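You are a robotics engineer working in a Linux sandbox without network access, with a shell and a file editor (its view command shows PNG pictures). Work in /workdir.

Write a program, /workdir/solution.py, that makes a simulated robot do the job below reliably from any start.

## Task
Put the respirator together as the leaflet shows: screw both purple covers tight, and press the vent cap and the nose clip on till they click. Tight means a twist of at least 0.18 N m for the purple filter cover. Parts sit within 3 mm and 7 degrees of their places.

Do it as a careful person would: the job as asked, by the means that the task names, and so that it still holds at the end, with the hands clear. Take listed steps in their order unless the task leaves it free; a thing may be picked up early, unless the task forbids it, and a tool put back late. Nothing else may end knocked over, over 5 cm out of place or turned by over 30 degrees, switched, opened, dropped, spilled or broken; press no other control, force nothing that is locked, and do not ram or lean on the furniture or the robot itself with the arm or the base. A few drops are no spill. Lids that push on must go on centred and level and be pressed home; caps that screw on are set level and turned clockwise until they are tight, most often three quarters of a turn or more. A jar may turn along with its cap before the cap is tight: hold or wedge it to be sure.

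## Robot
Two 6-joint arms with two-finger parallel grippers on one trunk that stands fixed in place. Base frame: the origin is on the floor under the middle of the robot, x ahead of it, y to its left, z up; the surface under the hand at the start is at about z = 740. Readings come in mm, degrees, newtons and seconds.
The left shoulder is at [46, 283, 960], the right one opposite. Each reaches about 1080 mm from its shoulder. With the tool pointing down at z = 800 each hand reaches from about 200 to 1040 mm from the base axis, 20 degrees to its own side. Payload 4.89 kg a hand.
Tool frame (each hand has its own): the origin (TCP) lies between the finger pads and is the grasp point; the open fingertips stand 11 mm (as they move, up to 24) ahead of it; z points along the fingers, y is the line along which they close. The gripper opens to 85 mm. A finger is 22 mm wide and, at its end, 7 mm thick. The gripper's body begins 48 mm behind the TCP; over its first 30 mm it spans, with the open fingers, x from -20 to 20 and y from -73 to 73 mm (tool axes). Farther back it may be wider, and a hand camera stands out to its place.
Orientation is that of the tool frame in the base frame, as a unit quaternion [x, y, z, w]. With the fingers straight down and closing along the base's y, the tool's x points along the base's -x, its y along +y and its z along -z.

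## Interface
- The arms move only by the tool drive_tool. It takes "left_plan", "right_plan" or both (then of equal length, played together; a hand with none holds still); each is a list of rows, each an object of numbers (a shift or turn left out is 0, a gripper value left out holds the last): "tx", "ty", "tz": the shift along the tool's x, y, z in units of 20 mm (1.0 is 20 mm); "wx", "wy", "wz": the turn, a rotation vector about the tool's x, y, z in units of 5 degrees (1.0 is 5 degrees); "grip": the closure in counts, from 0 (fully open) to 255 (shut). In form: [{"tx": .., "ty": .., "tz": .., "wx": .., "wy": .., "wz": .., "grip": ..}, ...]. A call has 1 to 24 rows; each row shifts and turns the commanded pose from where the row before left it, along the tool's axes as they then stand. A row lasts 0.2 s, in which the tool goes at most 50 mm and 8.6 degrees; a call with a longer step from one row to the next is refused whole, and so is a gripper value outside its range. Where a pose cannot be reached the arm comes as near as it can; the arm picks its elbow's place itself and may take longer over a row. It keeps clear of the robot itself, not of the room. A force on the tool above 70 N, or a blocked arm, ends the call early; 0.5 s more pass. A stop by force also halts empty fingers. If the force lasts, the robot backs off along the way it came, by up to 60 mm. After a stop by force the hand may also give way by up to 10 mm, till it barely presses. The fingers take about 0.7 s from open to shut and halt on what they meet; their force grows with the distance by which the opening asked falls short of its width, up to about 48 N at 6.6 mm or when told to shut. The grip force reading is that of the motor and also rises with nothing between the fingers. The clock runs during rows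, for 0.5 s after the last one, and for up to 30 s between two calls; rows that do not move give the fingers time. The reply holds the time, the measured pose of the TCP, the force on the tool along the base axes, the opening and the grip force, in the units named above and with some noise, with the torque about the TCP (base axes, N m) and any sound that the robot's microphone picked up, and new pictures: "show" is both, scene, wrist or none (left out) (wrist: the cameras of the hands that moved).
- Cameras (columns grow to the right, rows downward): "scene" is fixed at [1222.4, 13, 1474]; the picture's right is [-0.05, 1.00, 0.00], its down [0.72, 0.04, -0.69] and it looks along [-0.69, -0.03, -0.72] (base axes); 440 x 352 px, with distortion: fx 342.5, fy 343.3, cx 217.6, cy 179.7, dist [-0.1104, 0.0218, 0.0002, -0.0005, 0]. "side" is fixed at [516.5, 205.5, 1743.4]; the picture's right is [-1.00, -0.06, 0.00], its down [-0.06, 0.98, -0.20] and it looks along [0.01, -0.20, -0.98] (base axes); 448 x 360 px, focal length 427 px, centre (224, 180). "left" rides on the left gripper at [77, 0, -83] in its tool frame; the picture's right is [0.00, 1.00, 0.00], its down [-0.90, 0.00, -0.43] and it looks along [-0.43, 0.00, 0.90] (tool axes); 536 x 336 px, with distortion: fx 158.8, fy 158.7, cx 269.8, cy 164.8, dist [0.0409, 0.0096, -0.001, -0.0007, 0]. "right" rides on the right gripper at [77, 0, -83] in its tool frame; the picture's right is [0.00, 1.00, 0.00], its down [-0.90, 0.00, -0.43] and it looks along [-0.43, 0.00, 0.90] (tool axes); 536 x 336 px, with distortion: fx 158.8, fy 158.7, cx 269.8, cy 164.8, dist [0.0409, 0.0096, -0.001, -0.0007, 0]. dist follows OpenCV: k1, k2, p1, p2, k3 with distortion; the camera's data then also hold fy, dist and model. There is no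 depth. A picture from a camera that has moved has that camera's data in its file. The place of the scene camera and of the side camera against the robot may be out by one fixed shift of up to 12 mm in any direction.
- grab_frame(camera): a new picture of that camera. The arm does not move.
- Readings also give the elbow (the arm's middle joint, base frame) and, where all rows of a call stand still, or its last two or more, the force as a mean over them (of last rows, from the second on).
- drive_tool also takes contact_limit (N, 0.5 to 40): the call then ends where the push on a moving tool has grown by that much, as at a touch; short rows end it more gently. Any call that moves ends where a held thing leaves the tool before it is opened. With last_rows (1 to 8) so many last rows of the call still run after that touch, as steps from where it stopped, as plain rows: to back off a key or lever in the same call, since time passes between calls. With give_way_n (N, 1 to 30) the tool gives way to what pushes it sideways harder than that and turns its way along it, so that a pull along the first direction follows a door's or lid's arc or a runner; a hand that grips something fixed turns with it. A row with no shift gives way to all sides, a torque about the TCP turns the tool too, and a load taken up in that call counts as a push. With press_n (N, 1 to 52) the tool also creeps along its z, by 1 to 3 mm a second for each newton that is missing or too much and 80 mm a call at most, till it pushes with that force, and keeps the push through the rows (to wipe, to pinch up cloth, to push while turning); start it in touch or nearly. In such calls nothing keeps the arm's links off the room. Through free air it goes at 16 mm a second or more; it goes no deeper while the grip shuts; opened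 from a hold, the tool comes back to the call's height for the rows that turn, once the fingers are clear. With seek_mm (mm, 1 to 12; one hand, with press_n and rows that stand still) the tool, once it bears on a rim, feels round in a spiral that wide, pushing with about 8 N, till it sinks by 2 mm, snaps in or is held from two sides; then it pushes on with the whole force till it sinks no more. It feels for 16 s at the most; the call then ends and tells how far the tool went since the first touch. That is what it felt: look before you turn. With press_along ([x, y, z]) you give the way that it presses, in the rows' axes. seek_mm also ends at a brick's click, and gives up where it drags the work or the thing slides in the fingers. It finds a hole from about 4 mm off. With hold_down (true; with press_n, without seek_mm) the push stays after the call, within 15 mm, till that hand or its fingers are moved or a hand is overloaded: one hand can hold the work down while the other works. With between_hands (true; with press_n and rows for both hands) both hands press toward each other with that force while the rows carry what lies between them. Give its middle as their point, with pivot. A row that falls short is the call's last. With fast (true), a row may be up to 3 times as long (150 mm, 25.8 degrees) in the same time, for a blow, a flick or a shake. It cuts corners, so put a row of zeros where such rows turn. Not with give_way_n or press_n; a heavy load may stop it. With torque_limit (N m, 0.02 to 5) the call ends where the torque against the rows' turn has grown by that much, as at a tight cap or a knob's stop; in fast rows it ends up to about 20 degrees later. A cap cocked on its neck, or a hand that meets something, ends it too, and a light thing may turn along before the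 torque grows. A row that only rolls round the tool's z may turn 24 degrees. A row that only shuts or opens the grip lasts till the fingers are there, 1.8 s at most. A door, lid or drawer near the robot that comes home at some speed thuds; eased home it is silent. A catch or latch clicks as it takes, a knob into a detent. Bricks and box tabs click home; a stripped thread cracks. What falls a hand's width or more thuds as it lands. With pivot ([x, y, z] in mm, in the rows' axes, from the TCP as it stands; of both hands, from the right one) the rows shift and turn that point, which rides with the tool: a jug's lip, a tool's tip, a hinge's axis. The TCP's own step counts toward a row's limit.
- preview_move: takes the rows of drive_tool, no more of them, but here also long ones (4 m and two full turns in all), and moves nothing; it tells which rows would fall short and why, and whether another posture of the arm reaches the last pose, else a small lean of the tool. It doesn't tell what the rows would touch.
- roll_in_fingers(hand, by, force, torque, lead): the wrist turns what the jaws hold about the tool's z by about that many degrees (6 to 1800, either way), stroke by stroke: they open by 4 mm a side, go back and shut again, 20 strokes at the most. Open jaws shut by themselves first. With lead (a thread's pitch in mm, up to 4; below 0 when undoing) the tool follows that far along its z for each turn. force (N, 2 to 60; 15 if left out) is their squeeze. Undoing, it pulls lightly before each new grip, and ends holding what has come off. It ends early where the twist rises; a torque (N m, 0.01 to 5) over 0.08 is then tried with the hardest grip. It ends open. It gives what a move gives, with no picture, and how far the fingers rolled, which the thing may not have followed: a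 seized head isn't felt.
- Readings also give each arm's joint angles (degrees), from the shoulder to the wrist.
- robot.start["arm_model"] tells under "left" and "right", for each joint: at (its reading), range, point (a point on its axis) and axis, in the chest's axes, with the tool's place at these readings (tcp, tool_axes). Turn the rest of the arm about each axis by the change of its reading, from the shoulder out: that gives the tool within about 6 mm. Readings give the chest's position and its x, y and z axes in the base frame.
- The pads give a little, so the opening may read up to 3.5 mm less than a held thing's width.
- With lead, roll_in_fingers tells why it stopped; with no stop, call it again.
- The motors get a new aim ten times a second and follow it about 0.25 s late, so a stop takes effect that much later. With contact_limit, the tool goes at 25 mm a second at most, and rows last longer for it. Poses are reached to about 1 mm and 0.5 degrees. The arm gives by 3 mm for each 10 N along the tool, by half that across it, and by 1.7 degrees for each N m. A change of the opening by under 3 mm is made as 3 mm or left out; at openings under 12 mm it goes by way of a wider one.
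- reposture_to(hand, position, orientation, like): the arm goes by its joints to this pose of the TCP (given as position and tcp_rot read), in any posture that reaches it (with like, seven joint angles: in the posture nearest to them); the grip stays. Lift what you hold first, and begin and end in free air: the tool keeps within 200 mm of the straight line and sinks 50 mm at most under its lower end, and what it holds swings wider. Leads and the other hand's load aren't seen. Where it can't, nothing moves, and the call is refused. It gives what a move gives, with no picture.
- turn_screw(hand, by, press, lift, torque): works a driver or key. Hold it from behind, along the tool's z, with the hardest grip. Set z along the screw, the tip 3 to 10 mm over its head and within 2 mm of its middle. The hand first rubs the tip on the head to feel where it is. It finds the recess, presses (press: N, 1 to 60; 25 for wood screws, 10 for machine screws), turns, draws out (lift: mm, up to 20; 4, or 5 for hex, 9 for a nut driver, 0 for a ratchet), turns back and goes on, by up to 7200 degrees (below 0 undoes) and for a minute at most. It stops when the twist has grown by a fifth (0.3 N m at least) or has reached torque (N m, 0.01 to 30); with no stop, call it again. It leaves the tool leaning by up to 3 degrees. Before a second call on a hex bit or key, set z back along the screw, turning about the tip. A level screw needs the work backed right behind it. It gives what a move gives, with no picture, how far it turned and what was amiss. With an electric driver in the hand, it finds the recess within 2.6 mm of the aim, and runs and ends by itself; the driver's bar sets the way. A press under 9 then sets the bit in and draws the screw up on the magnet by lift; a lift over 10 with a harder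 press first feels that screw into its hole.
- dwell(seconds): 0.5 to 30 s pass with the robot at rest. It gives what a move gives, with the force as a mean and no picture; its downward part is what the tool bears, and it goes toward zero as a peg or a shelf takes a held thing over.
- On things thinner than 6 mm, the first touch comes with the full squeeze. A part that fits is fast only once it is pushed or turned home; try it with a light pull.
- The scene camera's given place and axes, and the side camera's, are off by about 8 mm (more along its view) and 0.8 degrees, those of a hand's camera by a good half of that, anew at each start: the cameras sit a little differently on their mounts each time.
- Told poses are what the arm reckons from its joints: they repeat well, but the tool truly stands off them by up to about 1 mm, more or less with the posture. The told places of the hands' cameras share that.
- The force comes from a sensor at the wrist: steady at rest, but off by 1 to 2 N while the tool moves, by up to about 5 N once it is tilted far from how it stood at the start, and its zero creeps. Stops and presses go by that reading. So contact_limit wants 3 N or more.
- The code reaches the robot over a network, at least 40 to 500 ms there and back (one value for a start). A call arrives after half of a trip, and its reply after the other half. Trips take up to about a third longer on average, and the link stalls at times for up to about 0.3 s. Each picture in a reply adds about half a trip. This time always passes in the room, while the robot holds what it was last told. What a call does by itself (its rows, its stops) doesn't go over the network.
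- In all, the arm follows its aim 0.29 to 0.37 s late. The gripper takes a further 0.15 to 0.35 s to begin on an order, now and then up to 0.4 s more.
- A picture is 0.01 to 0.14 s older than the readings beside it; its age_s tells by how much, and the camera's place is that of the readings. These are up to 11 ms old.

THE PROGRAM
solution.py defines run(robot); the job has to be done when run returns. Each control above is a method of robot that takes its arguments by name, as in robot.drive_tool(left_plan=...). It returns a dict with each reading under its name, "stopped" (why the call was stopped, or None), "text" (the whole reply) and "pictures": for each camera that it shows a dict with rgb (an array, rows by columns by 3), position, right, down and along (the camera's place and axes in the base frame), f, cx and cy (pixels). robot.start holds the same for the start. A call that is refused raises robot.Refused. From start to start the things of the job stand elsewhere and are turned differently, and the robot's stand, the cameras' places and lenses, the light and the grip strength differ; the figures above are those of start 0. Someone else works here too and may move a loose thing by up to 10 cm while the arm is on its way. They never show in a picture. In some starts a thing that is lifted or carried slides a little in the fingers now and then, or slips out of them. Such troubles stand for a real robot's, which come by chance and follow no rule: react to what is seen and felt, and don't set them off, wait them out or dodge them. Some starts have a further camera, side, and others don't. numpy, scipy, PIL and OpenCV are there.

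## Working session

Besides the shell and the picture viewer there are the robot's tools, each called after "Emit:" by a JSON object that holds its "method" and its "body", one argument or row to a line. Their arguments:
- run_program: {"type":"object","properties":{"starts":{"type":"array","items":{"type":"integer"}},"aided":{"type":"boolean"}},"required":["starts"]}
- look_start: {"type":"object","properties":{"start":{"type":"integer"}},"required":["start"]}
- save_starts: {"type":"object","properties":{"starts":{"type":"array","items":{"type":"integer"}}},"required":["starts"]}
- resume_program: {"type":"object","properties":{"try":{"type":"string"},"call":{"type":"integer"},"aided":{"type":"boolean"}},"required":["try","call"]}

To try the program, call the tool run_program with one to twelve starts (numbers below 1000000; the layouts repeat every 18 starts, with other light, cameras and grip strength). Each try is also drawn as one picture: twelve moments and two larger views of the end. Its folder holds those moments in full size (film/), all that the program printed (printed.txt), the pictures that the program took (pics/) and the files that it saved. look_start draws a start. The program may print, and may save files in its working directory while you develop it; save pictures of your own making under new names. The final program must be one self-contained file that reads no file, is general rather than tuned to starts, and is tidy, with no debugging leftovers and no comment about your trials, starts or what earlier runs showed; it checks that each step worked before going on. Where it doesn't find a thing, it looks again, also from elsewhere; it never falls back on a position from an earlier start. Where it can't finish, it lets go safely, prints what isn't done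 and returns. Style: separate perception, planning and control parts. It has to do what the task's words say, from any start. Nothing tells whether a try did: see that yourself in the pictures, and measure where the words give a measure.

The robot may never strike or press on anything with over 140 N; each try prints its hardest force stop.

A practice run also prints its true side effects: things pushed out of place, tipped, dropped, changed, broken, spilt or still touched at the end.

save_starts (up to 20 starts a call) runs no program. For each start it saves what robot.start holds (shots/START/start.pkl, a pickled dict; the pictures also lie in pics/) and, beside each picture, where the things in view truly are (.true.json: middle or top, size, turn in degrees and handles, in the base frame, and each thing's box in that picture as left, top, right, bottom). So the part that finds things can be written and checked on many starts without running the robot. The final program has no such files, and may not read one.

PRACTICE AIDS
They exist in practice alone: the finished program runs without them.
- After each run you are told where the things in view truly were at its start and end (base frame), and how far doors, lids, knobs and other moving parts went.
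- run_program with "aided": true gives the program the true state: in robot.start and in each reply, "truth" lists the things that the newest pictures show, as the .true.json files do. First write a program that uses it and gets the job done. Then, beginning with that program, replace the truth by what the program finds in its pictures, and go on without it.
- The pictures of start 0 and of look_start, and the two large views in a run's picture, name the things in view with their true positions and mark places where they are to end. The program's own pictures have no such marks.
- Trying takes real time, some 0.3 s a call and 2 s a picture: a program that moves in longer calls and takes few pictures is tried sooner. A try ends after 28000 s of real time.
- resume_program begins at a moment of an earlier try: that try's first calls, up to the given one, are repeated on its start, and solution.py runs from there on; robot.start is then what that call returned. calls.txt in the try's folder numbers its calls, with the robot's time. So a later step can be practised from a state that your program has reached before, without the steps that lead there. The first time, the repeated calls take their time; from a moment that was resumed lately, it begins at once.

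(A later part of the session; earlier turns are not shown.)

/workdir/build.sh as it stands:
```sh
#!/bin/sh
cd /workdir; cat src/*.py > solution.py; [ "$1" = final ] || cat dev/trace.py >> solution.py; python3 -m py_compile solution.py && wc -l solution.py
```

```bash
cd /workdir; cat src/e_job.py
```

```text
# ======================================================================================
# The job
# ======================================================================================

TRIES = 8
FLUSH = 2.3                                 # a part that is felt higher over its place than this is pushed harder;
PROUD = 3.3                                 # higher than this, it isn't home;
SUNK = 3.5                                  # and where nothing is felt down to this depth, it isn't there
CALIBRATION = ((-155, 250, 0), (-155, 320, 16), (-90, 320, 0), (-90, 250, 12), (0, 250, 0),      # roll, height, slant
               (0, 310, 0), (90, 250, 0), (90, 320, 12), (155, 320, 0), (155, 250, 16))


class Job:
    def __init__(self, robot):
        self.robot = robot
        self.hands = [Hand(robot, side) for side in ("right", "left")]
        self.working = list(self.hands)     # the hands that are not parked
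        self.fitter = None                  # the hand that may have left the present part on its seat
        self.scene = Scene(make_pose((700, 0), TABLE + BOARD_HEIGHT))

    # ---- Moving about. ----

    def park(self, hand):
        if hand in self.working:
            hand.move(*plan_route(self.scene, hand.reach, hand.aim, plan_parking(hand.reach)))
            self.working.remove(hand)

    def go(self, hand, goal):
        for other in self.hands:
            if other is not hand:
                self.park(other)
        self.working = [hand]
        hand.move(*plan_route(self.scene, hand.reach, hand.aim, goal))

    def look_at(self, hand, point, height=255.0, yaw=None, slant=0.0):
        pose = plan_view(self.scene, hand.reach, point, height, hand.aim[3] if yaw is None else yaw, slant)
        if pose is None:
            raise Failed("no view from above is in reach")
        self.go(hand, pose)
        return hand.look()

    def nearest_hands(self, point):
        return sorted(self.hands, key=lambda hand: norm(point[:2] - hand.reach.base[:2]))

    # ---- Finding things. ----

    def find_board(self):
        pictures = self.robot.start["pictures"]
        tools = {hand.side: hand.pose for hand in self.hands}
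        board = find_board([View(picture, tool=tools.get(name)) for name, picture in pictures.items()])
        if board is None:
            board = find_board([self.look_at(hand, np.array([x, hand.reach.base[1] / 3]), 450, 180)
                                for hand in self.hands for x in (400, 700)])
        if board is None:
            raise Failed("the board is not in sight")
        self.scene.board = board

    def sweep(self, height=300.0):
        """Views of the whole board from above, each with the hand that took it."""
        board, views = self.scene.board, []
        for x in (350, 200, 50, -50, -200, -350):
            hand = self.nearest_hands(to_world(board, [np.sign(x) * 300, 0, 0]))[0]
            views.append((hand, self.look_at(hand, to_world(board, [x, 0, 0]), height, board[3] + 180 * (x < 0))))
        return views

    def calibrate(self, hand):
        scene = self.scene
        for _ in range(3):
            yaws = scene.mask[3] + np.arange(0, 180, 5)
            view = self.look_at(hand, scene.mask, 300)
            scene.mask = match_mask(view, scene.mask, 130, yaws, scene.discs)[1]
            ahead = hand.reach.heading(scene.mask) + 180
            views = [self.look_at(hand, scene.mask, height, ahead - roll, slant)
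                     for roll, height, slant in CALIBRATION[::1 if hand.roll < 0 else -1]]
            mount, mask, shares = calibrate(views, scene.mask, scene.discs)
            scene.mask = max((turned_to(mask, mask[3] + half) for half in (0, 180)),
                             key=lambda pose: sum(pin_contrast(view, pose) for view in views))
            if np.sort(shares)[1] > 0.25:
                hand.mount = mount
                return
        raise Failed(f"the {hand.side} camera does not show the mask clearly")

    def take_stock(self):
        scene = self.scene
        self.find_board()
        views = self.sweep()
        scene.mask = max((match_mask(view, make_pose(view.eye, scene.floor), 150, np.arange(0, 180, 15), scene.discs)
                          for _, view in views), key=lambda match: match[0])[1]
        for hand in sorted(self.hands, key=lambda hand: hand not in self.working):
            self.calibrate(hand)
        for hand, view in views:
            view.set_mount(hand.mount)
        views = [view for _, view in views]
        board = find_board(views)
        scene.board = scene.board if board is None else board
        scene.note_parts(views, scene.board, np.add(BOARD, 60), np.inf)
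        scene.rails = [part.pose[:3] for part in scene.parts if part.kind.stand]

    def locate_mask(self, hand):
        for height, spin in ((285, 0), (285, 0), (340, 90), (285, 0)):
            view = self.look_at(hand, self.scene.mask, height, hand.aim[3] + spin)
            if self.scene.note_mask(view):
                return view
        raise Failed("the mask is not in sight")

    def confirm(self, hand, aim, least):
        """Looks for a part where it is thought to lie. Gives it with the view, or else forgets it."""
        def is_it(part):
            return part.kind is aim.kind and norm((part.pose - aim.pose)[:2]) < 30

        for height, spin in ((255, 0), (300, 100)):
            with suppress(Failed):
                view = self.look_at(hand, aim.pose, height, hand.aim[3] + spin)
                self.scene.note_parts([view], aim.pose, (280, 280), 50)
                for part in self.scene.parts:
                    if is_it(part) and part.score > least:
                        return part, view
        self.scene.parts = [part for part in self.scene.parts if not is_it(part)]
        return None

    def locate(self, step):
        """A loose part for this step, seen from above by the hand that is to take it, with the view."""
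        def promise(part):
            return min(part.score, 0.8) - norm(part.pose[:2] - self.working[0].aim[:2]) / 2e4

        scene = self.scene
        for sweep_height, least in ((None, 0.4), (300, 0.3), (360, 0.2)):
            if sweep_height:
                views = [view for _, view in self.sweep(sweep_height)]
                scene.note_parts(views, scene.board, np.add(BOARD, 160), np.inf)
            for _ in range(6):
                aim = max((part for part in scene.parts if part.kind is step.kind), key=promise, default=None)
                if aim is None:
                    break
                hand = self.choose_hand(aim, step)
                found = self.confirm(hand, aim, least)
                if found:
                    return (hand, *found)
        raise Missing(f"no loose {step.kind.name} is in sight")

    def choose_hand(self, part, step):
        """The hand that can do most with a part: take it and fit it, or else take it with the least lean."""
        def worth(hand):
            grasp = plan_grasp(self.scene, hand.reach, part, hand.aim[3])
            return -np.inf if grasp is None else self.can_fit(hand, step, grasp[1]) - abs(grasp[1][4])

        return max(self.nearest_hands(part.pose), key=worth)

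    def can_fit(self, hand, step, hold):
        seat = step.seat(self.scene.mask, step.low)
        return not hold[4] and plan_setting(self.scene, hand.reach, step.kind, seat, hold, 180) is not None

    # ---- Handling parts. ----

    def approach(self, hand, part, view):
        """Brings the open hand over a part, measuring it on the way. Gives the grasp."""
        scene, views = self.scene, [view]
        part.pose = measure_part(views, part, scene.floor)
        hand.grip(HANDLING[part.kind].wide)
        for _ in range(4):
            grasp = plan_grasp(scene, hand.reach, part, hand.aim[3])
            if grasp is None:
                raise Failed(f"the {part.kind.name} can't be reached")
            above = hover(grasp[0], part.pose)
            if len(views) > 1 and norm((above - hand.aim)[:3]) < 5 and norm((above - hand.aim)[3:]) < 12:
                hand.move(above)
                return grasp
            self.go(hand, above)
            views.append(hand.look())
            pose = measure_part(views, part, scene.floor)
            if pose is None:
                break
            part.pose = pose
        raise Failed(f"the {part.kind.name} is not where it was seen")

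    def close_on(self, hand, kind, pose, tool, hold):
        """From above a part, goes down and grips it."""
        way = np.r_[axes(pose)[:, 2], 0, 0, 0]
        opening = hand.opening
        try:
            touched = hand.feel(tool + 6 * way, step=5.0, force=6.0)
            if not touched:
                hand.settle(tool + 6 * way)
                touched = hand.feel(tool) and (hand.pose - tool) @ way > 2
            if touched:
                raise Failed(f"the fingers met something over the {kind.name}")
            hand.grip(HANDLING[kind].shut)
            if not hand.grips(HANDLING[kind]):
                raise Failed(f"the fingers did not close on the {kind.name}")
        except Failed:
            hand.release(opening)
            hand.move(hover(tool, pose))
            raise
        x, _, z = relative(turned_to(pose, tool[3]), hand.pose)[:3]
        hand.hold = np.r_[x, hold[1], z, hold[3:]]

    def pick(self, step):
        """Takes a loose part for this step. Gives the hand."""
        hand, part, view = self.locate(step)
        part.score /= 2
        tool, hold = self.approach(hand, part, view)
        self.close_on(hand, part.kind, part.pose, tool, hold)
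        self.scene.parts.remove(part)
        hand.move(hover(tool, part.pose), step=20.0)
        if not hand.grips(HANDLING[part.kind]):
            self.put_down(hand, part, tool)
            raise Failed(f"the {part.kind.name} is not held well")
        return hand

    def put_down(self, hand, part, tool):
        """From above a place, lowers the held part till it touches, and leaves it there."""
        way = np.r_[axes(part.pose)[:, 2], 0, 0, 0]
        if not hand.feel(tool + 10 * way, step=5.0, force=6.0):
            hand.feel(tool - 4 * way)
        hand.release(HANDLING[part.kind].wide)
        hand.move(hover(tool, part.pose), step=20.0)
        self.scene.parts.append(part)

    def lay_down(self, hand, kind):
        """Sets the held part on the board where either hand reaches it well."""
        scene = self.scene
        spot = plan_free_spot(scene, kind, [each.reach for each in self.hands])
        tool = None if spot is None else plan_setting(scene, hand.reach, kind, spot, hand.hold, hand.aim[3], any_yaw=True)
        if tool is None:
            raise Failed(f"there is no free place for the {kind.name}")
        self.go(hand, hover(tool, spot))
        self.put_down(hand, Part(kind, turned_to(spot, tool[3])), tool)

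    def fetch(self, step):
        """Gets a part into a hand that can fit it, by way of the board if need be. Gives that hand."""
        hand = self.pick(step)
        if not self.can_fit(hand, step, hand.hold):
            self.lay_down(hand, step.kind)
            hand = self.pick(step)
        return hand

    # ---- Fitting parts. ----

    def aim_at_seat(self, hand, step, hold, height):
        """Brings the hand over a seat. Gives the tool's pose that puts a part with this hold at this height."""
        for _ in range(3):
            self.locate_mask(hand)
            seat = step.seat(self.scene.mask, height)
            tool = plan_setting(self.scene, hand.reach, step.kind, seat, hold, hand.aim[3])
            if tool is None:
                raise Failed(f"the {step.where} is out of reach")
            self.go(hand, hover(tool, seat))
            if self.scene.mask_stayed(hand.look()):
                return tool
        raise Failed("the mask does not stay where it was seen")

    def set_on(self, hand, step):
        """Lowers the held part onto its seat, and feels for the way in if it is caught above it."""
        tool = self.aim_at_seat(hand, step, hand.hold, step.low)
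        hand.clicked = False
        hand.settle(raised(tool, 32 if step.kind is COVER else 20))
        caught = all(hand.feel(tool) and hand.pose[2] - tool[2] > 6.5 for _ in range(3))
        if caught and HANDLING[step.kind].guided and hand.pose[2] - tool[2] < 16:
            hand.press(10, seek_mm=4)
        if hand.pose[2] - tool[2] > 7.5:
            raise Failed(f"the {step.kind.name} does not go down on the {step.where}")
        self.fitter = hand

    def inspect(self, hand, step, proud=0.0):
        """How far off its place this step's part is seen, or None if neither of two views shows it there."""
        view = self.locate_mask(hand)
        place = step.seat(self.scene.mask, step.foot + proud)
        offset = seat_offset(view, step.kind, place)
        return seat_offset(self.look_at(hand, place, 285), step.kind, place) if offset is None else offset

    def try_seat(self, hand, step):
        """Goes back to a seat after a trouble. If the part is there but yields to a light pull, lays it on the board."""
        offset, hold = self.inspect(hand, step), plan_hold(step.kind)
        if offset is None:
            self.fitter = None
            return
        tool = self.aim_at_seat(hand, step, hold, step.foot)
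        if step.kind is RING or step.kind is DISC and not offset.any():     # in its recess it can only be pressed again
            return
        proud = max(self.press_home(hand, step), 0)
        place, tool = step.seat(self.scene.mask, step.foot + proud) + offset, raised(tool, proud) + offset
        hand.grip(HANDLING[step.kind].loose)
        hand.move(hover(tool, place))
        try:
            self.close_on(hand, step.kind, place, tool, hold)
            fast = hand.feel(raised(tool, 6), step=0.5, force=3.0)
        except Failed:
            return
        if fast:
            hand.move(tool)
            hand.clicked = True
        else:
            self.fitter = None
            self.lay_down(hand, step.kind)

    def press_home(self, hand, step):
        """Pushes a part home with the fingertips, and tells how far it then stands proud."""
        handling = HANDLING[step.kind]
        over = turned_to(step.seat(self.scene.mask, step.foot + handling.top + tip_ahead(handling.tamp)), hand.aim[3])
        hand.move(np.r_[hand.aim[:2], raised(over, 20)[2:]], raised(over, 20), step=10.0)
        hand.grip(handling.tamp)
        hand.feel(raised(over, -6))
        proud = hand.pose[2] - over[2]
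        for force in handling.forces if proud > -SUNK else ():
            proud = hand.press(force)[0][2] - over[2] if force else proud
            if hand.clicked if handling.clicks else proud < FLUSH:
                break
        hand.move(raised(over, 30), step=10.0)
        return proud

    def make_fast(self, hand, step):
        """Screws or presses the part on the seat home, and checks it by touch, sound and sight."""
        kind, handling = step.kind, HANDLING[step.kind]
        tight = kind is not COVER or hand.grips(handling) and hand.screw(handling.loose)
        hand.release(handling.loose)
        proud = self.press_home(hand, step)
        offset = self.inspect(hand, step, max(proud, 0))
        if proud < -SUNK or offset is None:
            raise Failed(f"the {kind.name} is not on the {step.where}")
        if offset.any():
            raise Failed(f"the {kind.name} lies off its place")
        if proud > PROUD:
            raise Failed(f"the {kind.name} stands {proud:.0f} mm proud")
        if not tight:
            raise Failed(f"the {kind.name} does not get tight")
        if handling.clicks and not hand.clicked:
            raise Failed(f"the {kind.name} has not clicked")

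    def attempt(self, step):
        if self.fitter:
            self.try_seat(self.fitter, step)
        if not self.fitter:
            self.set_on(self.fetch(step), step)
        self.make_fast(self.fitter, step)
        self.fitter = None
        self.scene.note_fitted(step)

    def recover(self, step, trouble):
        """Empties the hands after a trouble; a part that is on its seat stays there."""
        if isinstance(trouble, Lost) and not self.fitter:
            hand = self.working[0]
            self.scene.parts.append(Part(step.kind, make_pose(hand.aim, self.scene.floor)))
            if self.can_fit(hand, step, plan_hold(step.kind)):
                self.fitter = hand          # the part may have fallen onto its seat
        for hand in self.hands:
            if hand is self.fitter and hand.hold is not None:
                hand.release(HANDLING[step.kind].loose)
            elif hand.hold is not None:
                with suppress(Lost):
                    self.lay_down(hand, step.kind)

    # ---- The whole job. ----

    def prepare(self):
        for tries_left in reversed(range(3)):
            try:
                return self.take_stock()
            except Failed:
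                if not tries_left:
                    raise

    def fit(self, step):
        for tries_left in reversed(range(TRIES)):
            try:
                return self.attempt(step)
            except Failed as trouble:
                self.recover(step, trouble)
                if not tries_left or isinstance(trouble, Missing):
                    raise

    def withdraw(self):
        """Sets down whatever is still held, right where the hand is, and takes both hands away."""
        for hand in self.hands:
            with suppress(Failed):
                if hand.hold is not None:
                    hand.feel(np.r_[hand.aim[:2], self.scene.floor + 20, hand.aim[3:]], step=5.0)
                    hand.release(min(hand.opening + 12, 85))
                self.park(hand)

    def run(self):
        steps = list(STEPS)
        try:
            self.prepare()
            while steps:
                self.fit(steps[0])
                steps.pop(0)
        except Failed as trouble:
            left = ", ".join(f"{step.kind.name} ({step.where})" for step in steps)
            print(f"Stopped: {trouble}. Not done: {left}.")
        finally:
            self.withdraw()


def run(robot):
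    Job(robot).run()
```

```bash
cd /workdir; cat src/c_planning.py src/d_control.py
```

```text
# ======================================================================================
# Planning
# ======================================================================================

TRAVEL = 170.0                              # height of a travelling TCP over the board
HOVER = 50.0                                # length of the straight way to and from a grasp or a seat
SPARE = 8.0                                 # reach that an arm is to keep in hand


@dataclass(frozen=True)
class Handling:
    """How a kind of part is handled. Heights count from its foot."""
    wide: float                             # openings of the fingers: on the way down to the part,
    shut: float                             # as asked for to grip it,
    holding: float                          # as read while it is held,
    loose: float                            # to let go of it on the mask,
    tamp: float                             # and to press it home with the fingertips
    tips: float                             # height of the fingertips while it is held
    top: float                              # and while it is pressed home
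    forces: tuple                           # pushes to try on it, in this order
    aside: float = 0.0                      # how far off its middle it is gripped
    dip: float = 0.0                        # how much deeper it is gripped while it lies on its rails
    guided: bool = True                     # its seat has a post or a rim to feel for
    clicks: bool = False


HANDLING = {
    VALVE: Handling(19.0, 9.0, 12.0, 20.0, 0.0, 2.2, 10.0, (0, 6, 12)),
    RING: Handling(26.0, 8.0, 12.0, 22.0, 27.0, 0.8, 4.3, (6, 12), aside=19.2, guided=False),
    CLIP: Handling(34.0, 16.0, 20.0, 29.0, 0.0, 1.8, 11.3, (20, 35, 45, 52, 52), clicks=True),
    CAP: Handling(54.0, 35.5, 38.6, 48.0, 0.0, 6.0, 20.3, (20, 35, 45, 52, 52), clicks=True),
    CARTRIDGE: Handling(68.0, 48.5, 51.7, 61.0, 0.0, 11.0, 22.5, (20, 35, 50)),
    DISC: Handling(60.0, 43.0, 45.8, 55.0, 15.0, 0.8, 5.0, (0, 5), dip=5.0, guided=False),
    COVER: Handling(82.0, 61.0, 65.6, 76.0, 0.0, 12.0, 40.2, (5,), guided=False),
}


@dataclass(frozen=True)
class Step:
    """A part's place on the mask. Its foot is lowered to the height `low` at most, and is home at `foot`."""
    kind: Kind
    where: str
    xy: tuple
    low: float
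    foot: float

    def seat(self, mask, height):
        return compose(mask, make_pose(self.xy, height))


def in_cups(kind, low, foot):
    return [Step(kind, f"{name} cup", cup, low, foot) for name, cup in zip(("first", "second"), CUPS)]


STEPS = (in_cups(VALVE, 64.0, 68.0) + [Step(VALVE, "vent", VENT, 66.0, 70.0)] + in_cups(RING, RIM, 68.0)
         + [Step(CLIP, "nose", NOSE, 59.0, 62.0), Step(CAP, "vent", VENT, 61.0, 64.0)]
         + in_cups(CARTRIDGE, 72.5, 73.0) + in_cups(DISC, 99.5, 97.0) + in_cups(COVER, 76.0, 74.0))


def hand_hull(opening):
    """Points on the outside of a gripper and its camera, in the tool frame."""
    points = [(x, y, z) for x, y, z in np.array([[20, 73, -48], [45, 60, -80]])]
    for back in (0, 7, 14, 24, 34, 44, 54):
        thick, half = 7 + 0.65 * np.clip(back - 14, 0, 40), 11 + 0.4 * max(back - 25, 0)
        points += [(half, opening / 2 + y, tip_ahead(opening) - back) for y in (0, thick)]
    points = np.vstack([np.array(points) * [x, y, 1] for x in (-1, 0, 1) for y in (-1, 1)])
    return np.vstack([points] + [CAMERA + [x, y, 15] for x in (-25, 0, 25) for y in (-45, -15, 15, 45)])


def clearance(scene, tool, opening, skip=None):
    """Room between a hand and the mask, the loose parts, and the leaflet that slopes up behind the board."""
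    points = hand_hull(opening) @ tool_axes(tool).T + tool[:3]
    on_board = to_local(scene.board, points)
    room = [np.maximum((BOARD[1] / 2 + 7 - on_board[:, 1]) * 0.82 + on_board[:, 2] * 0.57, on_board[:, 2] - 270)]
    if scene.mask is not None:
        local = to_local(scene.mask, points)
        room.append(np.maximum(box_distance(local, *PLATE), local[:, 2] - PLATE_HEIGHT))
        room += [np.maximum(norm(local[:, :2] - (x, y)) - radius, local[:, 2] - z) for x, y, z, radius in scene.discs]
    for part in scene.parts:
        if part is not skip:
            local = to_local(part.pose, points)
            room.append(np.maximum(part.kind.distance(local), local[:, 2] - part.kind.height))
    return np.min(room)


def plan_view(scene, reach, point, height, yaw, slant=0.0):
    """A pose that puts the camera straight over a point, with about this yaw, or None."""
    options = []
    for option in reach.yaws(point, yaw, 15):
        for lean in range(0, 36, 4):
            pose = make_pose((0, 0), 0, option, lean * bearing(reach.heading(point)) + slant * bearing(option))
            pitch = pose[4:] @ bearing(option)
            ahead = height * np.tan(np.radians(min(2, 14 - pitch))) * bearing(option)   # keeps it clear of the fingers
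            pose[:3] = np.r_[point[:2] + ahead, scene.floor + height] - tool_axes(pose) @ CAMERA
            if reach.slack(pose) > SPARE and pitch > -3:
                options.append((abs(wrap(option - yaw)) / 30 + lean / 6, pose))
                break
    options.sort(key=lambda option: option[0])
    return next((pose for _, pose in options if clearance(scene, pose, 85) > 25), None)


def hover(tool, part):
    """Where a hand waits over a part or a seat."""
    return tool + np.r_[HOVER * axes(part)[:, 2], 0, 0, 0]


def workable(reach, tool, part):
    return min(reach.slack(tool), reach.slack(hover(tool, part))) > SPARE


def plan_hold(kind, lean=0.0, on_rails=False):
    """The tool's pose in the frame of a part, when it leans about the line along which the fingers close."""
    handling = HANDLING[kind]
    tips = handling.tips - handling.dip * on_rails + 11 * np.sin(np.radians(abs(lean)))
    hold = make_pose((0, handling.aside), tips, 0, (lean, 0))
    return hold + np.r_[axes(hold)[:, 2] * tip_ahead(handling.holding), 0, 0, 0]


def plan_grasp(scene, reach, part, yaw):
    """The tool's pose and its hold on a part, with much room, little lean and about this yaw, or None."""
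    kind, best, found = part.kind, -np.inf, None
    uphill = np.degrees(np.arctan2(part.pose[5], part.pose[4])) if norm(part.pose[4:]) else None
    yaws = (reach.yaws(part.pose, part.pose[3], 180) if kind.length else
            reach.yaws(part.pose, uphill, 180) if uphill is not None else reach.yaws(part.pose, scene.board[3], 10))
    for option in yaws:
        outward = np.sign(bearing(option) @ bearing(reach.heading(part.pose)))
        for lean in range(0, 41, 4):
            hold = plan_hold(kind, lean * outward, scene.on_rails(part))
            tool = compose(turned_to(part.pose, option), hold)
            if workable(reach, tool, part.pose):
                room = min(clearance(scene, tool, HANDLING[kind].wide, part), 8)
                worth = room + 3 * min(room - 1, 0) - lean / 2 - 4 * (lean > 0) - abs(option - yaw) / 180
                if worth > best and room > -3:
                    best, found = worth, (tool, hold)
                break
    return found


def plan_setting(scene, reach, kind, place, hold, yaw, any_yaw=False):
    """The tool's pose that brings a held part to a place, with much room and about this yaw, or None."""
    options = []
    for option in reach.yaws(place, place[3], 180 if kind.length and not any_yaw else 15):
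        tool = compose(turned_to(place, option), hold)
        if workable(reach, tool, place):
            options.append((min(clearance(scene, tool, HANDLING[kind].loose), 5) - abs(option - yaw) / 180, tool))
    return max(options, key=lambda option: option[0])[1] if options else None


def plan_free_spot(scene, kind, reaches):
    """A place on the board with much room around it, that all these arms reach with ease, or None."""
    points = grid(scene.board, *BOARD, 10.0).reshape(-1, 3)
    room = [-box_distance(to_local(scene.board, points), *BOARD), box_distance(to_local(scene.mask, points), *PLATE) - 25]
    room += [norm((points - part.pose[:3])[:, :2]) - part.kind.radius for part in scene.parts]
    room += [norm(points - rail) - 28 for rail in scene.rails]
    room = np.min(room, axis=0)
    for index in np.argsort(-room):
        above = make_pose(points[index], scene.floor + TRAVEL)
        if all(reach.slack(turned_to(above, reach.heading(above) + 180)) > 3 * SPARE for reach in reaches):
            return make_pose(above, scene.floor) if room[index] > kind.radius + 5 else None
    return None


def plan_route(scene, reach, start, goal):
    """Poses that lead up, across and down; the high ones are drawn in as far as the arm needs."""
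    def high(pose):
        pose = raised(pose, max(scene.floor + TRAVEL - pose[2], 0))
        inward = np.r_[-bearing(reach.heading(pose)), 0, 0, 0, 0]
        return next((pose + inward * k for k in range(0, 120, 5) if reach.slack(pose + inward * k) > SPARE), pose)

    if norm((goal - start)[:3]) < 20 and norm((goal - start)[3:]) < 15:
        return [goal]
    return [high(start), high(goal), goal]


def plan_parking(reach):
    """A pose beside the shoulder, out of the other arm's way."""
    return make_pose(reach.base[:2] + [360, 60 * np.sign(reach.base[1])], TABLE + 340, 180)


# ======================================================================================
# Control
# ======================================================================================

GIVE = 0.4                                  # mm by which an arm yields along the tool for each newton
TIGHT = 0.42                                # N m; well over the twist that counts as tight


class Failed(Exception):
    """Something did not work; the text says what was seen or felt."""


class Lost(Failed):
    """The part is no longer in the fingers."""


class Missing(Failed):
    """The whole board has been searched for a part in vain."""


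class Hand:
    """One arm with its gripper and camera."""

    def __init__(self, robot, side):
        self.robot, self.side = robot, side
        self.reach = Reach(robot.start, side)
        self.reply = robot.start
        self.aim = self.pose                        # the commanded pose, as far as it is known
        self.mount = np.zeros(6)                    # how the camera sits off its told place
        self.hold = None                            # the tool's pose in the frame of the part that it holds
        self.clicked = False

    def read(self, name):
        return np.array(self.reply[f"{self.side}_{name}"], float)

    @property
    def pose(self):
        frame = Rotation.from_quat(self.read("tcp_rot")).as_matrix() @ FLIP
        place = self.read("position")
        return pose_from_axes(place, frame, self.reach.heading(place) + 180 - self.roll)

    @property
    def roll(self):
        return self.reach.roll_sense * self.read("joint angles")[-1]

    @property
    def opening(self):
        return float(self.read("gripper_width"))

    def _take(self, reply):
        self.reply = reply
        heard = " ".join(line for line in reply["text"].splitlines() if "heard" in line)
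        self.clicked |= "snap" in heard or "click" in heard
        return reply["stopped"]

    def _drive(self, rows, **options):
        try:
            stopped = self._take(self.robot.drive_tool(**{self.side + "_plan": rows}, **options))
        except self.robot.Refused as refusal:
            raise Failed(f"a move was refused: {refusal}") from refusal
        if stopped and "left the tool" in stopped:
            self.aim, self.hold = self.pose, None
            raise Lost("the part left the fingers")
        return stopped

    def _rows(self, path, step):
        rows, at = [], self.aim
        for goal in path:
            change = goal - at
            count = int(np.ceil(max(norm(change[:3]) / step, norm(change[3:]) / 7.5, 0.01)))
            for _ in range(count):
                frame, after = tool_axes(at), at + change / count
                spin = Rotation.from_matrix(frame.T @ tool_axes(after)).as_rotvec(degrees=True)
                values = np.r_[(after - at)[:3] @ frame / 20, spin / 5]
                rows.append(dict(zip(("tx", "ty", "tz", "wx", "wy", "wz"), values.tolist())))
                at = after
        return rows

    def _follow(self, path, step, **options):
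        rows = self._rows(path, step)
        for first in range(0, len(rows), 24):
            stopped = self._drive(rows[first:first + 24], **options)
            if stopped:
                self.aim = self.pose
                return stopped
        self.aim = np.array(path[-1], float)
        return None

    def move(self, *path, step=45.0):
        """Goes through poses in free air, and learns from where the tool ends what was truly commanded."""
        if self._follow(path, step):
            raise Failed("the hand met something on its way")
        error = self.pose - self.aim
        if norm(error[:3]) > 10 or norm(error[3:]) > 6:
            self.aim = self.pose
            raise Failed("the arm fell short")
        trust = [1 if norm(error[:3]) > 1.5 else 0.3, 1 if norm(error[3:]) > 1 else 0.3]
        self.aim = self.aim + error * np.repeat(trust, 3)

    def settle(self, goal):
        """Makes up for what a move has missed."""
        for _ in range(3):
            self.move(goal)
            if norm((self.pose - goal)[:3]) < 0.6:
                break

    def feel(self, goal, step=2.0, force=4.0):
        """Goes straight toward a pose and stops at a touch, which it tells."""
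        start = self.aim
        if not self._follow([goal], step, contact_limit=force):
            return False
        way = unit((goal - start)[:3])
        self.aim = np.r_[start[:3] + way * ((self.pose - start)[:3] @ way), goal[3:]]
        return True

    def press(self, force, rows=({},) * 4, **options):
        """Pushes along the fingers while the rows run. Gives the pose under that push and why it was stopped."""
        stopped = self._drive(list(rows), press_n=force, **options)
        pose = self.pose
        given = GIVE * max(self.read("ft_force")[2], 0) * tool_axes(pose)[:, 2]
        self.aim = np.r_[pose[:3] + given, pose[3], self.aim[4:]]
        return pose, stopped

    def grip(self, opening):
        counts = np.interp(opening, [0, 4.3, 11.2, 18.4, 32.4, 45.4, 58.3, 72.4, 85.3],
                           [255, 240, 220, 200, 160, 120, 80, 40, 0])
        self._drive([{"grip": float(counts)}])

    def grips(self, handling):
        """Whether opening and grip force are those of a held part; a single reading of the force may dip."""
        for _ in range(4):
            if abs(self.opening - handling.holding) < 2.5 and self.read("grip_force") > 4:
                return True
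            self.rest()
        return False

    def release(self, opening):
        self.hold = None
        self.grip(opening)

    def rest(self):
        self._take(self.robot.dwell(seconds=0.5))

    def look(self):
        self.rest()
        return View(self.robot.grab_frame(camera=self.side)["pictures"][self.side], self.mount, self.pose)

    def screw(self, loose, most=1200.0):
        """Turns a held cap clockwise until it is tight, and tells whether it got so.

        It pushes all the while, so that the work can't turn along.
        """
        limit, turned, careful, tight = self.reach.roll_limit - 12, 0.0, 0, False
        idle = self.read("moment")[2]
        self.grip(0)
        while turned < most and not tight:
            before = self.roll
            if limit - before < 20:
                pose = self.pose
                self.move(pose)
                self.grip(loose)
                self.move(turned_to(pose, pose[3] + before + limit))
                self.settle(turned_to(pose, pose[3] + before + limit))
                self.grip(0)
            elif careful:
                self.press(18, [{"wz": 0.3}] * 2 + [{}] * 2)
                careful -= 1
            else:
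                rows = [{"wz": 2.0}] * min(int((limit - before) / 10), 22) + [{}] * 2
                careful = 15 * bool(self.press(12, rows, torque_limit=0.2)[1])
            turned += max(self.roll - before, 0)
            tight = self.read("moment")[2] - idle > TIGHT
        self.move(self.pose)
        return tight
```

```bash
cd /workdir; cat src/a_geometry.py src/b_x_parts.py src/b_y_scene.py
```

```text
"""Puts a respirator together: valves, rings, nose clip, vent cap, cartridges, discs, covers.

Lengths are in mm, angles in degrees and forces in N, in the robot's base frame.
A pose is [x, y, z, yaw, lean_x, lean_y]: a place, a turn about the vertical, and then a tilt that
swings the downward axis toward the level vector `lean`, whose length is the angle.
"""
from contextlib import suppress
from dataclasses import dataclass
from functools import partial

import cv2
import numpy as np
from scipy.optimize import least_squares
from scipy.spatial.transform import Rotation

# ======================================================================================
# Geometry
# ======================================================================================

UP = np.array([0.0, 0.0, 1.0])
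FLIP = np.diag([1.0, -1.0, -1.0])
CAMERA = np.array([77.0, 0.0, -83.0])       # a hand's camera, in the tool frame
TABLE = 740.0


def norm(v):
    return np.linalg.norm(v, axis=-1)


def unit(v):
    return v / np.maximum(norm(v), 1e-9)[..., None]


def wrap(angle, period=360.0):
    return (angle + period / 2) % period - period / 2


def bearing(angle):
    return np.array([np.cos(np.radians(angle)), np.sin(np.radians(angle))])


def turn(degrees):
    return Rotation.from_rotvec(np.radians(degrees)).as_matrix()


def make_pose(xy, z, yaw=0.0, lean=(0.0, 0.0)):
    return np.array([xy[0], xy[1], z, yaw, lean[0], lean[1]], float)


def raised(pose, height):
    return pose + [0, 0, height, 0, 0, 0]


def axes(pose):
    """Axes of a thing at this pose; its z points up."""
    return turn([pose[5], -pose[4], 0]) @ turn([0, 0, pose[3]])


def tool_axes(pose):
    """Axes of a tool at this pose; its z points down and its camera lies toward the yaw."""
    return axes(pose) @ FLIP


def pose_from_axes(place, frame, near_yaw=0.0):
    lean = -unit(frame[:2, 2]) * np.degrees(np.arccos(np.clip(frame[2, 2], -1, 1)))
    level = turn([lean[1], -lean[0], 0]).T @ frame
    yaw = np.degrees(np.arctan2(level[1, 0], level[0, 0]))
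    return np.r_[place, near_yaw + wrap(yaw - near_yaw), lean]


def to_world(pose, points):
    return np.asarray(points, float) @ axes(pose).T + pose[:3]


def to_local(pose, points):
    return (np.asarray(points, float) - pose[:3]) @ axes(pose)


def compose(pose, local):
    """A pose that is given in the frame of another."""
    return pose_from_axes(to_world(pose, local[:3]), axes(pose) @ axes(local), pose[3] + local[3])


def relative(pose, other):
    """The other pose in the frame of this one."""
    return pose_from_axes(to_local(pose, other[:3]), axes(pose).T @ axes(other), other[3] - pose[3])


def turned_to(pose, yaw):
    return np.r_[pose[:3], yaw, pose[4:]]


def circle(radius, z, count=60):
    """Points of a circle and their outward normals."""
    out = np.c_[bearing(np.arange(count) * 360 / count).T, np.zeros(count)]
    return out * radius + z * UP, out


def rounded(width, depth, radius, z, step=3.0):
    """Points of a rectangle with round corners and their outward normals."""
    points, normals = [], []
    for side in range(4):
        a, b = (width / 2, depth / 2) if side % 2 == 0 else (depth / 2, width / 2)
        count = max(1, round(2 * (b - radius) / step))
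        along = ((np.arange(count) + 0.5) / count * 2 - 1) * (b - radius)
        bend = max(2, round(radius * np.pi / 2 / step))
        arc = np.c_[bearing((np.arange(bend) + 0.5) * 90 / bend).T, np.zeros(bend)]
        frame = turn([0, 0, 90 * side]).T
        points += [np.c_[np.full(count, a), along, np.full(count, z)] @ frame,
                   (arc * radius + [a - radius, b - radius, z]) @ frame]
        normals += [np.tile(frame[0], (count, 1)), arc @ frame]
    return np.vstack(points), np.vstack(normals)


def tip_ahead(opening):
    """How far the fingertips stand ahead of the TCP."""
    return np.interp(opening, [0, 18.4, 32.4, 45.4, 58.3, 72.4, 85.3], [24.2, 24.2, 23.4, 21.9, 19.3, 15.6, 11.0])


class Reach:
    """Closed-form reach of one arm, from the model that the robot gives."""

    def __init__(self, start, side):
        model = start["arm_model"][side]
        chest, origin = np.array(start["chest axes"]).T, np.array(start["chest position"])
        point, axis = np.array(model["point"]) @ chest.T + origin, np.array(model["axis"]) @ chest.T
        across = axis[1]
        self.base = np.r_[point[0, :2], point[1, 2]]
        self.span = sum(norm(np.cross(point[b] - point[a], across)) for a, b in ((1, 3), (3, 4)))
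        self.offset = (point[6] - point[0]) @ across
        self.link = abs((point[6] - point[5]) @ axis[5])
        self.tool = abs((chest @ model["tcp"] + origin - point[5]) @ axis[6])
        self.roll_limit = model["range"][6][1]
        self.roll_sense = np.sign((chest @ model["tcp"] + origin - point[5]) @ axis[6])

    def _wrist(self, pose):
        down = tool_axes(pose)[:, 2]
        wrist = pose[:3] - self.tool * down - self.base
        heading = np.degrees(np.arctan2(wrist[1], wrist[0]) - np.arcsin(np.clip(self.offset / norm(wrist[:2]), -1, 1)))
        across = np.r_[bearing(heading + 90), 0]
        return wrist - self.link * unit(np.cross(down, across)) - self.offset * across, heading

    def heading(self, xy):
        """Bearing along which the arm stretches to this place."""
        return self._wrist(make_pose(xy, TABLE))[1]

    def roll(self, pose):
        """Angle of the last joint, clockwise from above."""
        return self._wrist(pose)[1] + 180 - pose[3]

    def yaws(self, xy, through, step):
        """The yaws, `step` apart and passing through a given one, that the wrist's range holds at this place."""
        middle = self.heading(xy) + 180
        return middle + wrap(through + np.arange(0, 360, step) - middle)

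    def slack(self, pose):
        """Length that the arm has to spare at this pose; far below zero where the wrist can't roll so far."""
        if abs(self.roll(pose)) > self.roll_limit - 9:
            return -999.0
        return self.span - norm(self._wrist(pose)[0])



# ---- Loose parts. ----

@dataclass(frozen=True)
class Kind:
    """A kind of part. Its outline lies `face` above its foot."""
    name: str
    count: int
    tint: str
    width: float
    face: float
    height: float
    length: float = 0.0                     # of a part that isn't round
    bore: float = 0.0
    spokes: tuple = ()                      # radii between which its top has dark slots
    knob: float = 0.0                       # width of what rises above the outline
    stand: float = 0.0                      # height of the rails that it is laid out on

    @property
    def radius(self):
        return np.hypot(self.width, self.length) / 2

    def distance(self, points):
        """Signed distance from the outline."""
        if self.length:
            return box_distance(points, self.length, self.width, 5.0)
        return norm(points[..., :2]) - self.width / 2

    def outline(self):
        if self.length:
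            return rounded(self.length, self.width, 5.0, self.face, 2.0)
        return circle(self.width / 2, self.face)


VALVE = Kind("valve disc", 3, "blue", 24.0, 1.7, 11.0, knob=12.0)
RING = Kind("sealing ring", 2, "warm", 51.3, 5.0, 5.0, bore=31.0, stand=8.0)
CLIP = Kind("nose clip", 1, "warm", 20.0, 11.0, 12.0, length=40.0)
CAP = Kind("vent cap", 1, "plain", 39.0, 19.5, 21.0, spokes=(6.0, 15.0))
CARTRIDGE = Kind("filter cartridge", 2, "plain", 52.0, 26.0, 26.0, spokes=(8.0, 20.0))
DISC = Kind("filter disc", 2, "plain", 46.0, 5.0, 5.0, stand=8.0)
COVER = Kind("filter cover", 2, "purple", 65.4, 28.0, 41.0, knob=48.0)
KINDS = (VALVE, RING, CLIP, CAP, CARTRIDGE, DISC, COVER)


@dataclass(eq=False)
class Part:
    kind: Kind
    pose: np.ndarray
    score: float = 1.0


def match_part(view, kind, points, yaws):
    """For each yaw, how well each place of a top view fits as the middle of a part's outline."""
    colours = view.sample(view.project(points))
    tint, light = view.tint(kind.tint, colours), view.brightness(colours)
    span, cell, scores = kind.radius * 2 + 20, norm(points[0, 1] - points[0, 0]), []
    for yaw in yaws:
        offsets = grid(make_pose((0, 0), 0, -yaw), span, span, cell)
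        distance, radius = kind.distance(offsets), norm(offsets)
        inside, around = (distance < -1) & (radius >= kind.bore / 2), (distance > 3) & (distance < 9)
        fits = mean_over(tint, inside)
        if kind.tint == "plain":
            first, last = kind.spokes or (6.0, 17.0)
            for angle in range(0, 360, 90):
                side = offsets[..., :2] @ bearing(angle) >= 0.6 * radius
                rim = mean_over(light, inside & side & (radius > last))
                slots = rim - mean_over(light, side & (radius > first) & (radius < last))
                lighter = rim - mean_over(light, around & side)
                shows = (slots + 0.02) / 0.1 if kind.spokes else np.minimum(1.5 - np.abs(slots) / 0.1, lighter / 0.1)
                fits = np.min([fits, shows, 2 * mean_over(tint, inside & side) - 1], axis=0)
        scores.append(np.maximum(fits, 0) * (1 - mean_over(tint, around)))
    return np.array(scores)


def find_parts(views, area, size, cell=2.0):
    """All parts that views from above show in an area, the clearest first."""
    found = []
    for kind in KINDS:
        points = grid(area, size[0] + 130, size[1] + 130, cell, kind.stand + kind.face)
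        yaws = np.arange(0, 180, 15) if kind.length else [0]
        scores, total = 0, 0
        for view in views:
            slant = norm((view.eye - points)[..., :2]) / (view.eye - points)[..., 2]
            whole = cv2.erode(view.sees(points).astype(np.uint8), np.ones((int(kind.width / cell) + 1,) * 2))
            weight = whole * np.exp(-(slant / 0.5) ** 2)
            scores, total = scores + match_part(view, kind, points, yaws) * weight, total + weight
        scores = scores / np.maximum(total, 0.02)
        best = scores.max(0)
        for row, column in np.argwhere((best > 0.2) & (best == cv2.dilate(best, np.ones((7, 7))))):
            pose = make_pose(points[row, column], area[2] + kind.stand, area[3] + yaws[scores[:, row, column].argmax()])
            found.append(Part(kind, pose, best[row, column]))
    parts = []
    for part in sorted(found, key=lambda part: -part.score):
        if all(norm((part.pose - other.pose)[:2]) > 0.4 * (part.kind.width + other.kind.width) for other in parts):
            parts.append(part)
    return [part for part in parts if box_distance(to_local(area, part.pose[:3]), *size) < 0]


def shows_part(view, kind, pose):
    """Whether a view of the mask shows a part's own colours at this pose, and not those of its bare seat."""
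    outer, inner = (view.sample(view.project(to_world(pose, kind.outline()[0][None] * [k, k, 1]))) for k in (0.8, 0.6))
    if kind.tint == "plain":
        return view.tint("plain", inner).mean() > 0.78 and (bool(kind.spokes) or view.brightness(inner).std() < 0.155)
    glaring = view.tint("teal", outer) * (kind.tint == "blue")      # glare turns blue to teal
    return np.maximum(view.tint(kind.tint, outer), glaring).mean() > 0.35


def part_edges(view, pose, reach, kind):
    """A part's silhouette: its foot where its side faces the camera, and its face elsewhere."""
    def judge(inner, outer):
        lighter = (view.brightness(inner) - view.brightness(outer) - 0.05) / 0.15
        differs = np.maximum(1 - view.tint(kind.tint, outer), lighter)
        return 2 * view.tint(kind.tint, inner) * np.minimum(differs, 1) - 0.3

    (points, normals), eye = kind.outline(), to_local(pose, view.eye)
    points[((eye - points) * normals).sum(1) > 0, 2] = 0
    knob = [(0, 0, z, kind.knob / 2) for z in np.linspace(kind.face + 1, kind.height, 3) if kind.knob]
    return Edges(view, pose, points, normals, judge, reach, ~hidden(eye, points, knob, 1.5))


def fit_part(views, kind, pose, free):
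    return fit_outline(views, pose, partial(part_edges, kind=kind), free + [YAW] * bool(kind.length))


def measure_part(views, part, floor):
    """Fits a loose part to a view from above and any closer ones; None if they disagree.

    It lies level on the board or on its rails unless the views clearly show otherwise.
    """
    kind = part.kind
    fits = [fit_part(views, kind, make_pose(part.pose, floor + height, part.pose[3]), [X, Y])
            for height in {0.0, kind.stand}]
    pose, shares = max(fits, key=lambda fit: fit[1].mean())
    if len(views) == 1:
        return pose
    leans = [part.pose[4:]] + [30 * bearing(angle) for angle in range(0, 360, 90) if shares.min() < 0.7]
    fits = [fit_part(views, kind, np.r_[part.pose[:4], lean], [X, Y, Z, LEAN_X, LEAN_Y]) for lean in leans]
    free, free_shares = max(fits, key=lambda fit: fit[1].mean())
    if (norm(free[4:]) > 16 or abs(free[2] - pose[2]) > 4) and free_shares.min() > max(shares.min() + 0.1, 0.4):
        return free
    (above, _), (close, share) = (fit_part([view], kind, pose, [X, Y]) for view in (views[0], views[-1]))
    return above if share[0] > 0.2 and norm((above - close)[:2]) < 3.5 else None


def seat_offset(view, kind, place):
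    """How far off its place a view clearly shows a part, or None if the part is neither there nor just beside it."""
    starts = [place] + [place + np.r_[8 * bearing(angle), 0, 0, 0, 0] for angle in range(0, 360, 45)]
    fits = [fit_part([view], kind, start, [X, Y]) for start in starts if shows_part(view, kind, start)]
    pose, shares = max(fits, key=lambda fit: fit[1][0], default=(place, [0]))
    if shares[0] > 0.45 and norm((pose - place)[:2]) > 3.3 and shows_part(view, kind, pose):
        return (pose - place) * (X + Y)
    return np.zeros(6) if shows_part(view, kind, place) else None


class Scene:
    """What is known of the board, the mask and the parts."""

    def __init__(self, board):
        self.board, self.mask = board, None
        self.parts, self.rails = [], []
        self.discs = list(MASK_BODY)        # the mask with what is fitted to it

    @property
    def floor(self):
        return self.board[2]

    def on_rails(self, part):
        return any(norm(part.pose[:3] - rail) < 4.5 for rail in self.rails)

    def note_parts(self, views, area, size, forget):
        """Enters the parts that these views show in an area; within `forget` of its middle they replace all others."""
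        def apart(part, others):
            return all(norm((part.pose - other.pose)[:2]) > 20 for other in others)

        found = [part for part in find_parts(views, area, size)
                 if box_distance(to_local(self.mask, part.pose[:3]), *PLATE) > 0
                 and box_distance(to_local(self.board, part.pose[:3]), *BOARD) < (80 if part.score > 0.55 else 0)]
        near = [part for part in found if norm((part.pose - area)[:2]) < forget]
        self.parts = near + [part for part in self.parts if norm((part.pose - area)[:2]) >= forget and apart(part, near)]
        self.parts += [part for part in found if part.score > 0.6 and apart(part, self.parts)]

    def note_mask(self, view):
        """Follows the mask; tells whether this view shows it well enough to aim by."""
        for yaws in (np.arange(-8, 9, 4), np.arange(-60, 61, 4)):
            rough = match_mask(view, self.mask, 130, self.mask[3] + yaws, self.discs)[1]
            pose, share = fit_mask(view, rough, self.discs)
            if share > 0.2:
                self.mask = pose
                return norm((pose[:3] - view.eye)[:2]) < 45
        return False

    def mask_stayed(self, view):
        pose, share = fit_mask(view, self.mask, self.discs)
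        return share > 0.06 and norm((pose - self.mask)[:2]) < 2.5

    def note_fitted(self, step):
        self.discs += [(*step.xy, step.foot + z, step.kind.radius) for z in (0, step.kind.face)]
        if step.kind.knob:
            self.discs.append((*step.xy, step.foot + step.kind.height, step.kind.knob / 2))
```

```bash
cd /workdir; ./build.sh final; md5sum solution.py; mkdir -p keep/src_039; cp src/* keep/src_039/; grep -n "print(\|open(\|truth" solution.py; tail -5 solution.py
```

```text
1366 solution.py
bd2f19029f2725687ad8487ef003611b  solution.py
1360:            print(f"Stopped: {trouble}. Not done: {left}.")
            self.withdraw()


def run(robot):
    Job(robot).run()
```

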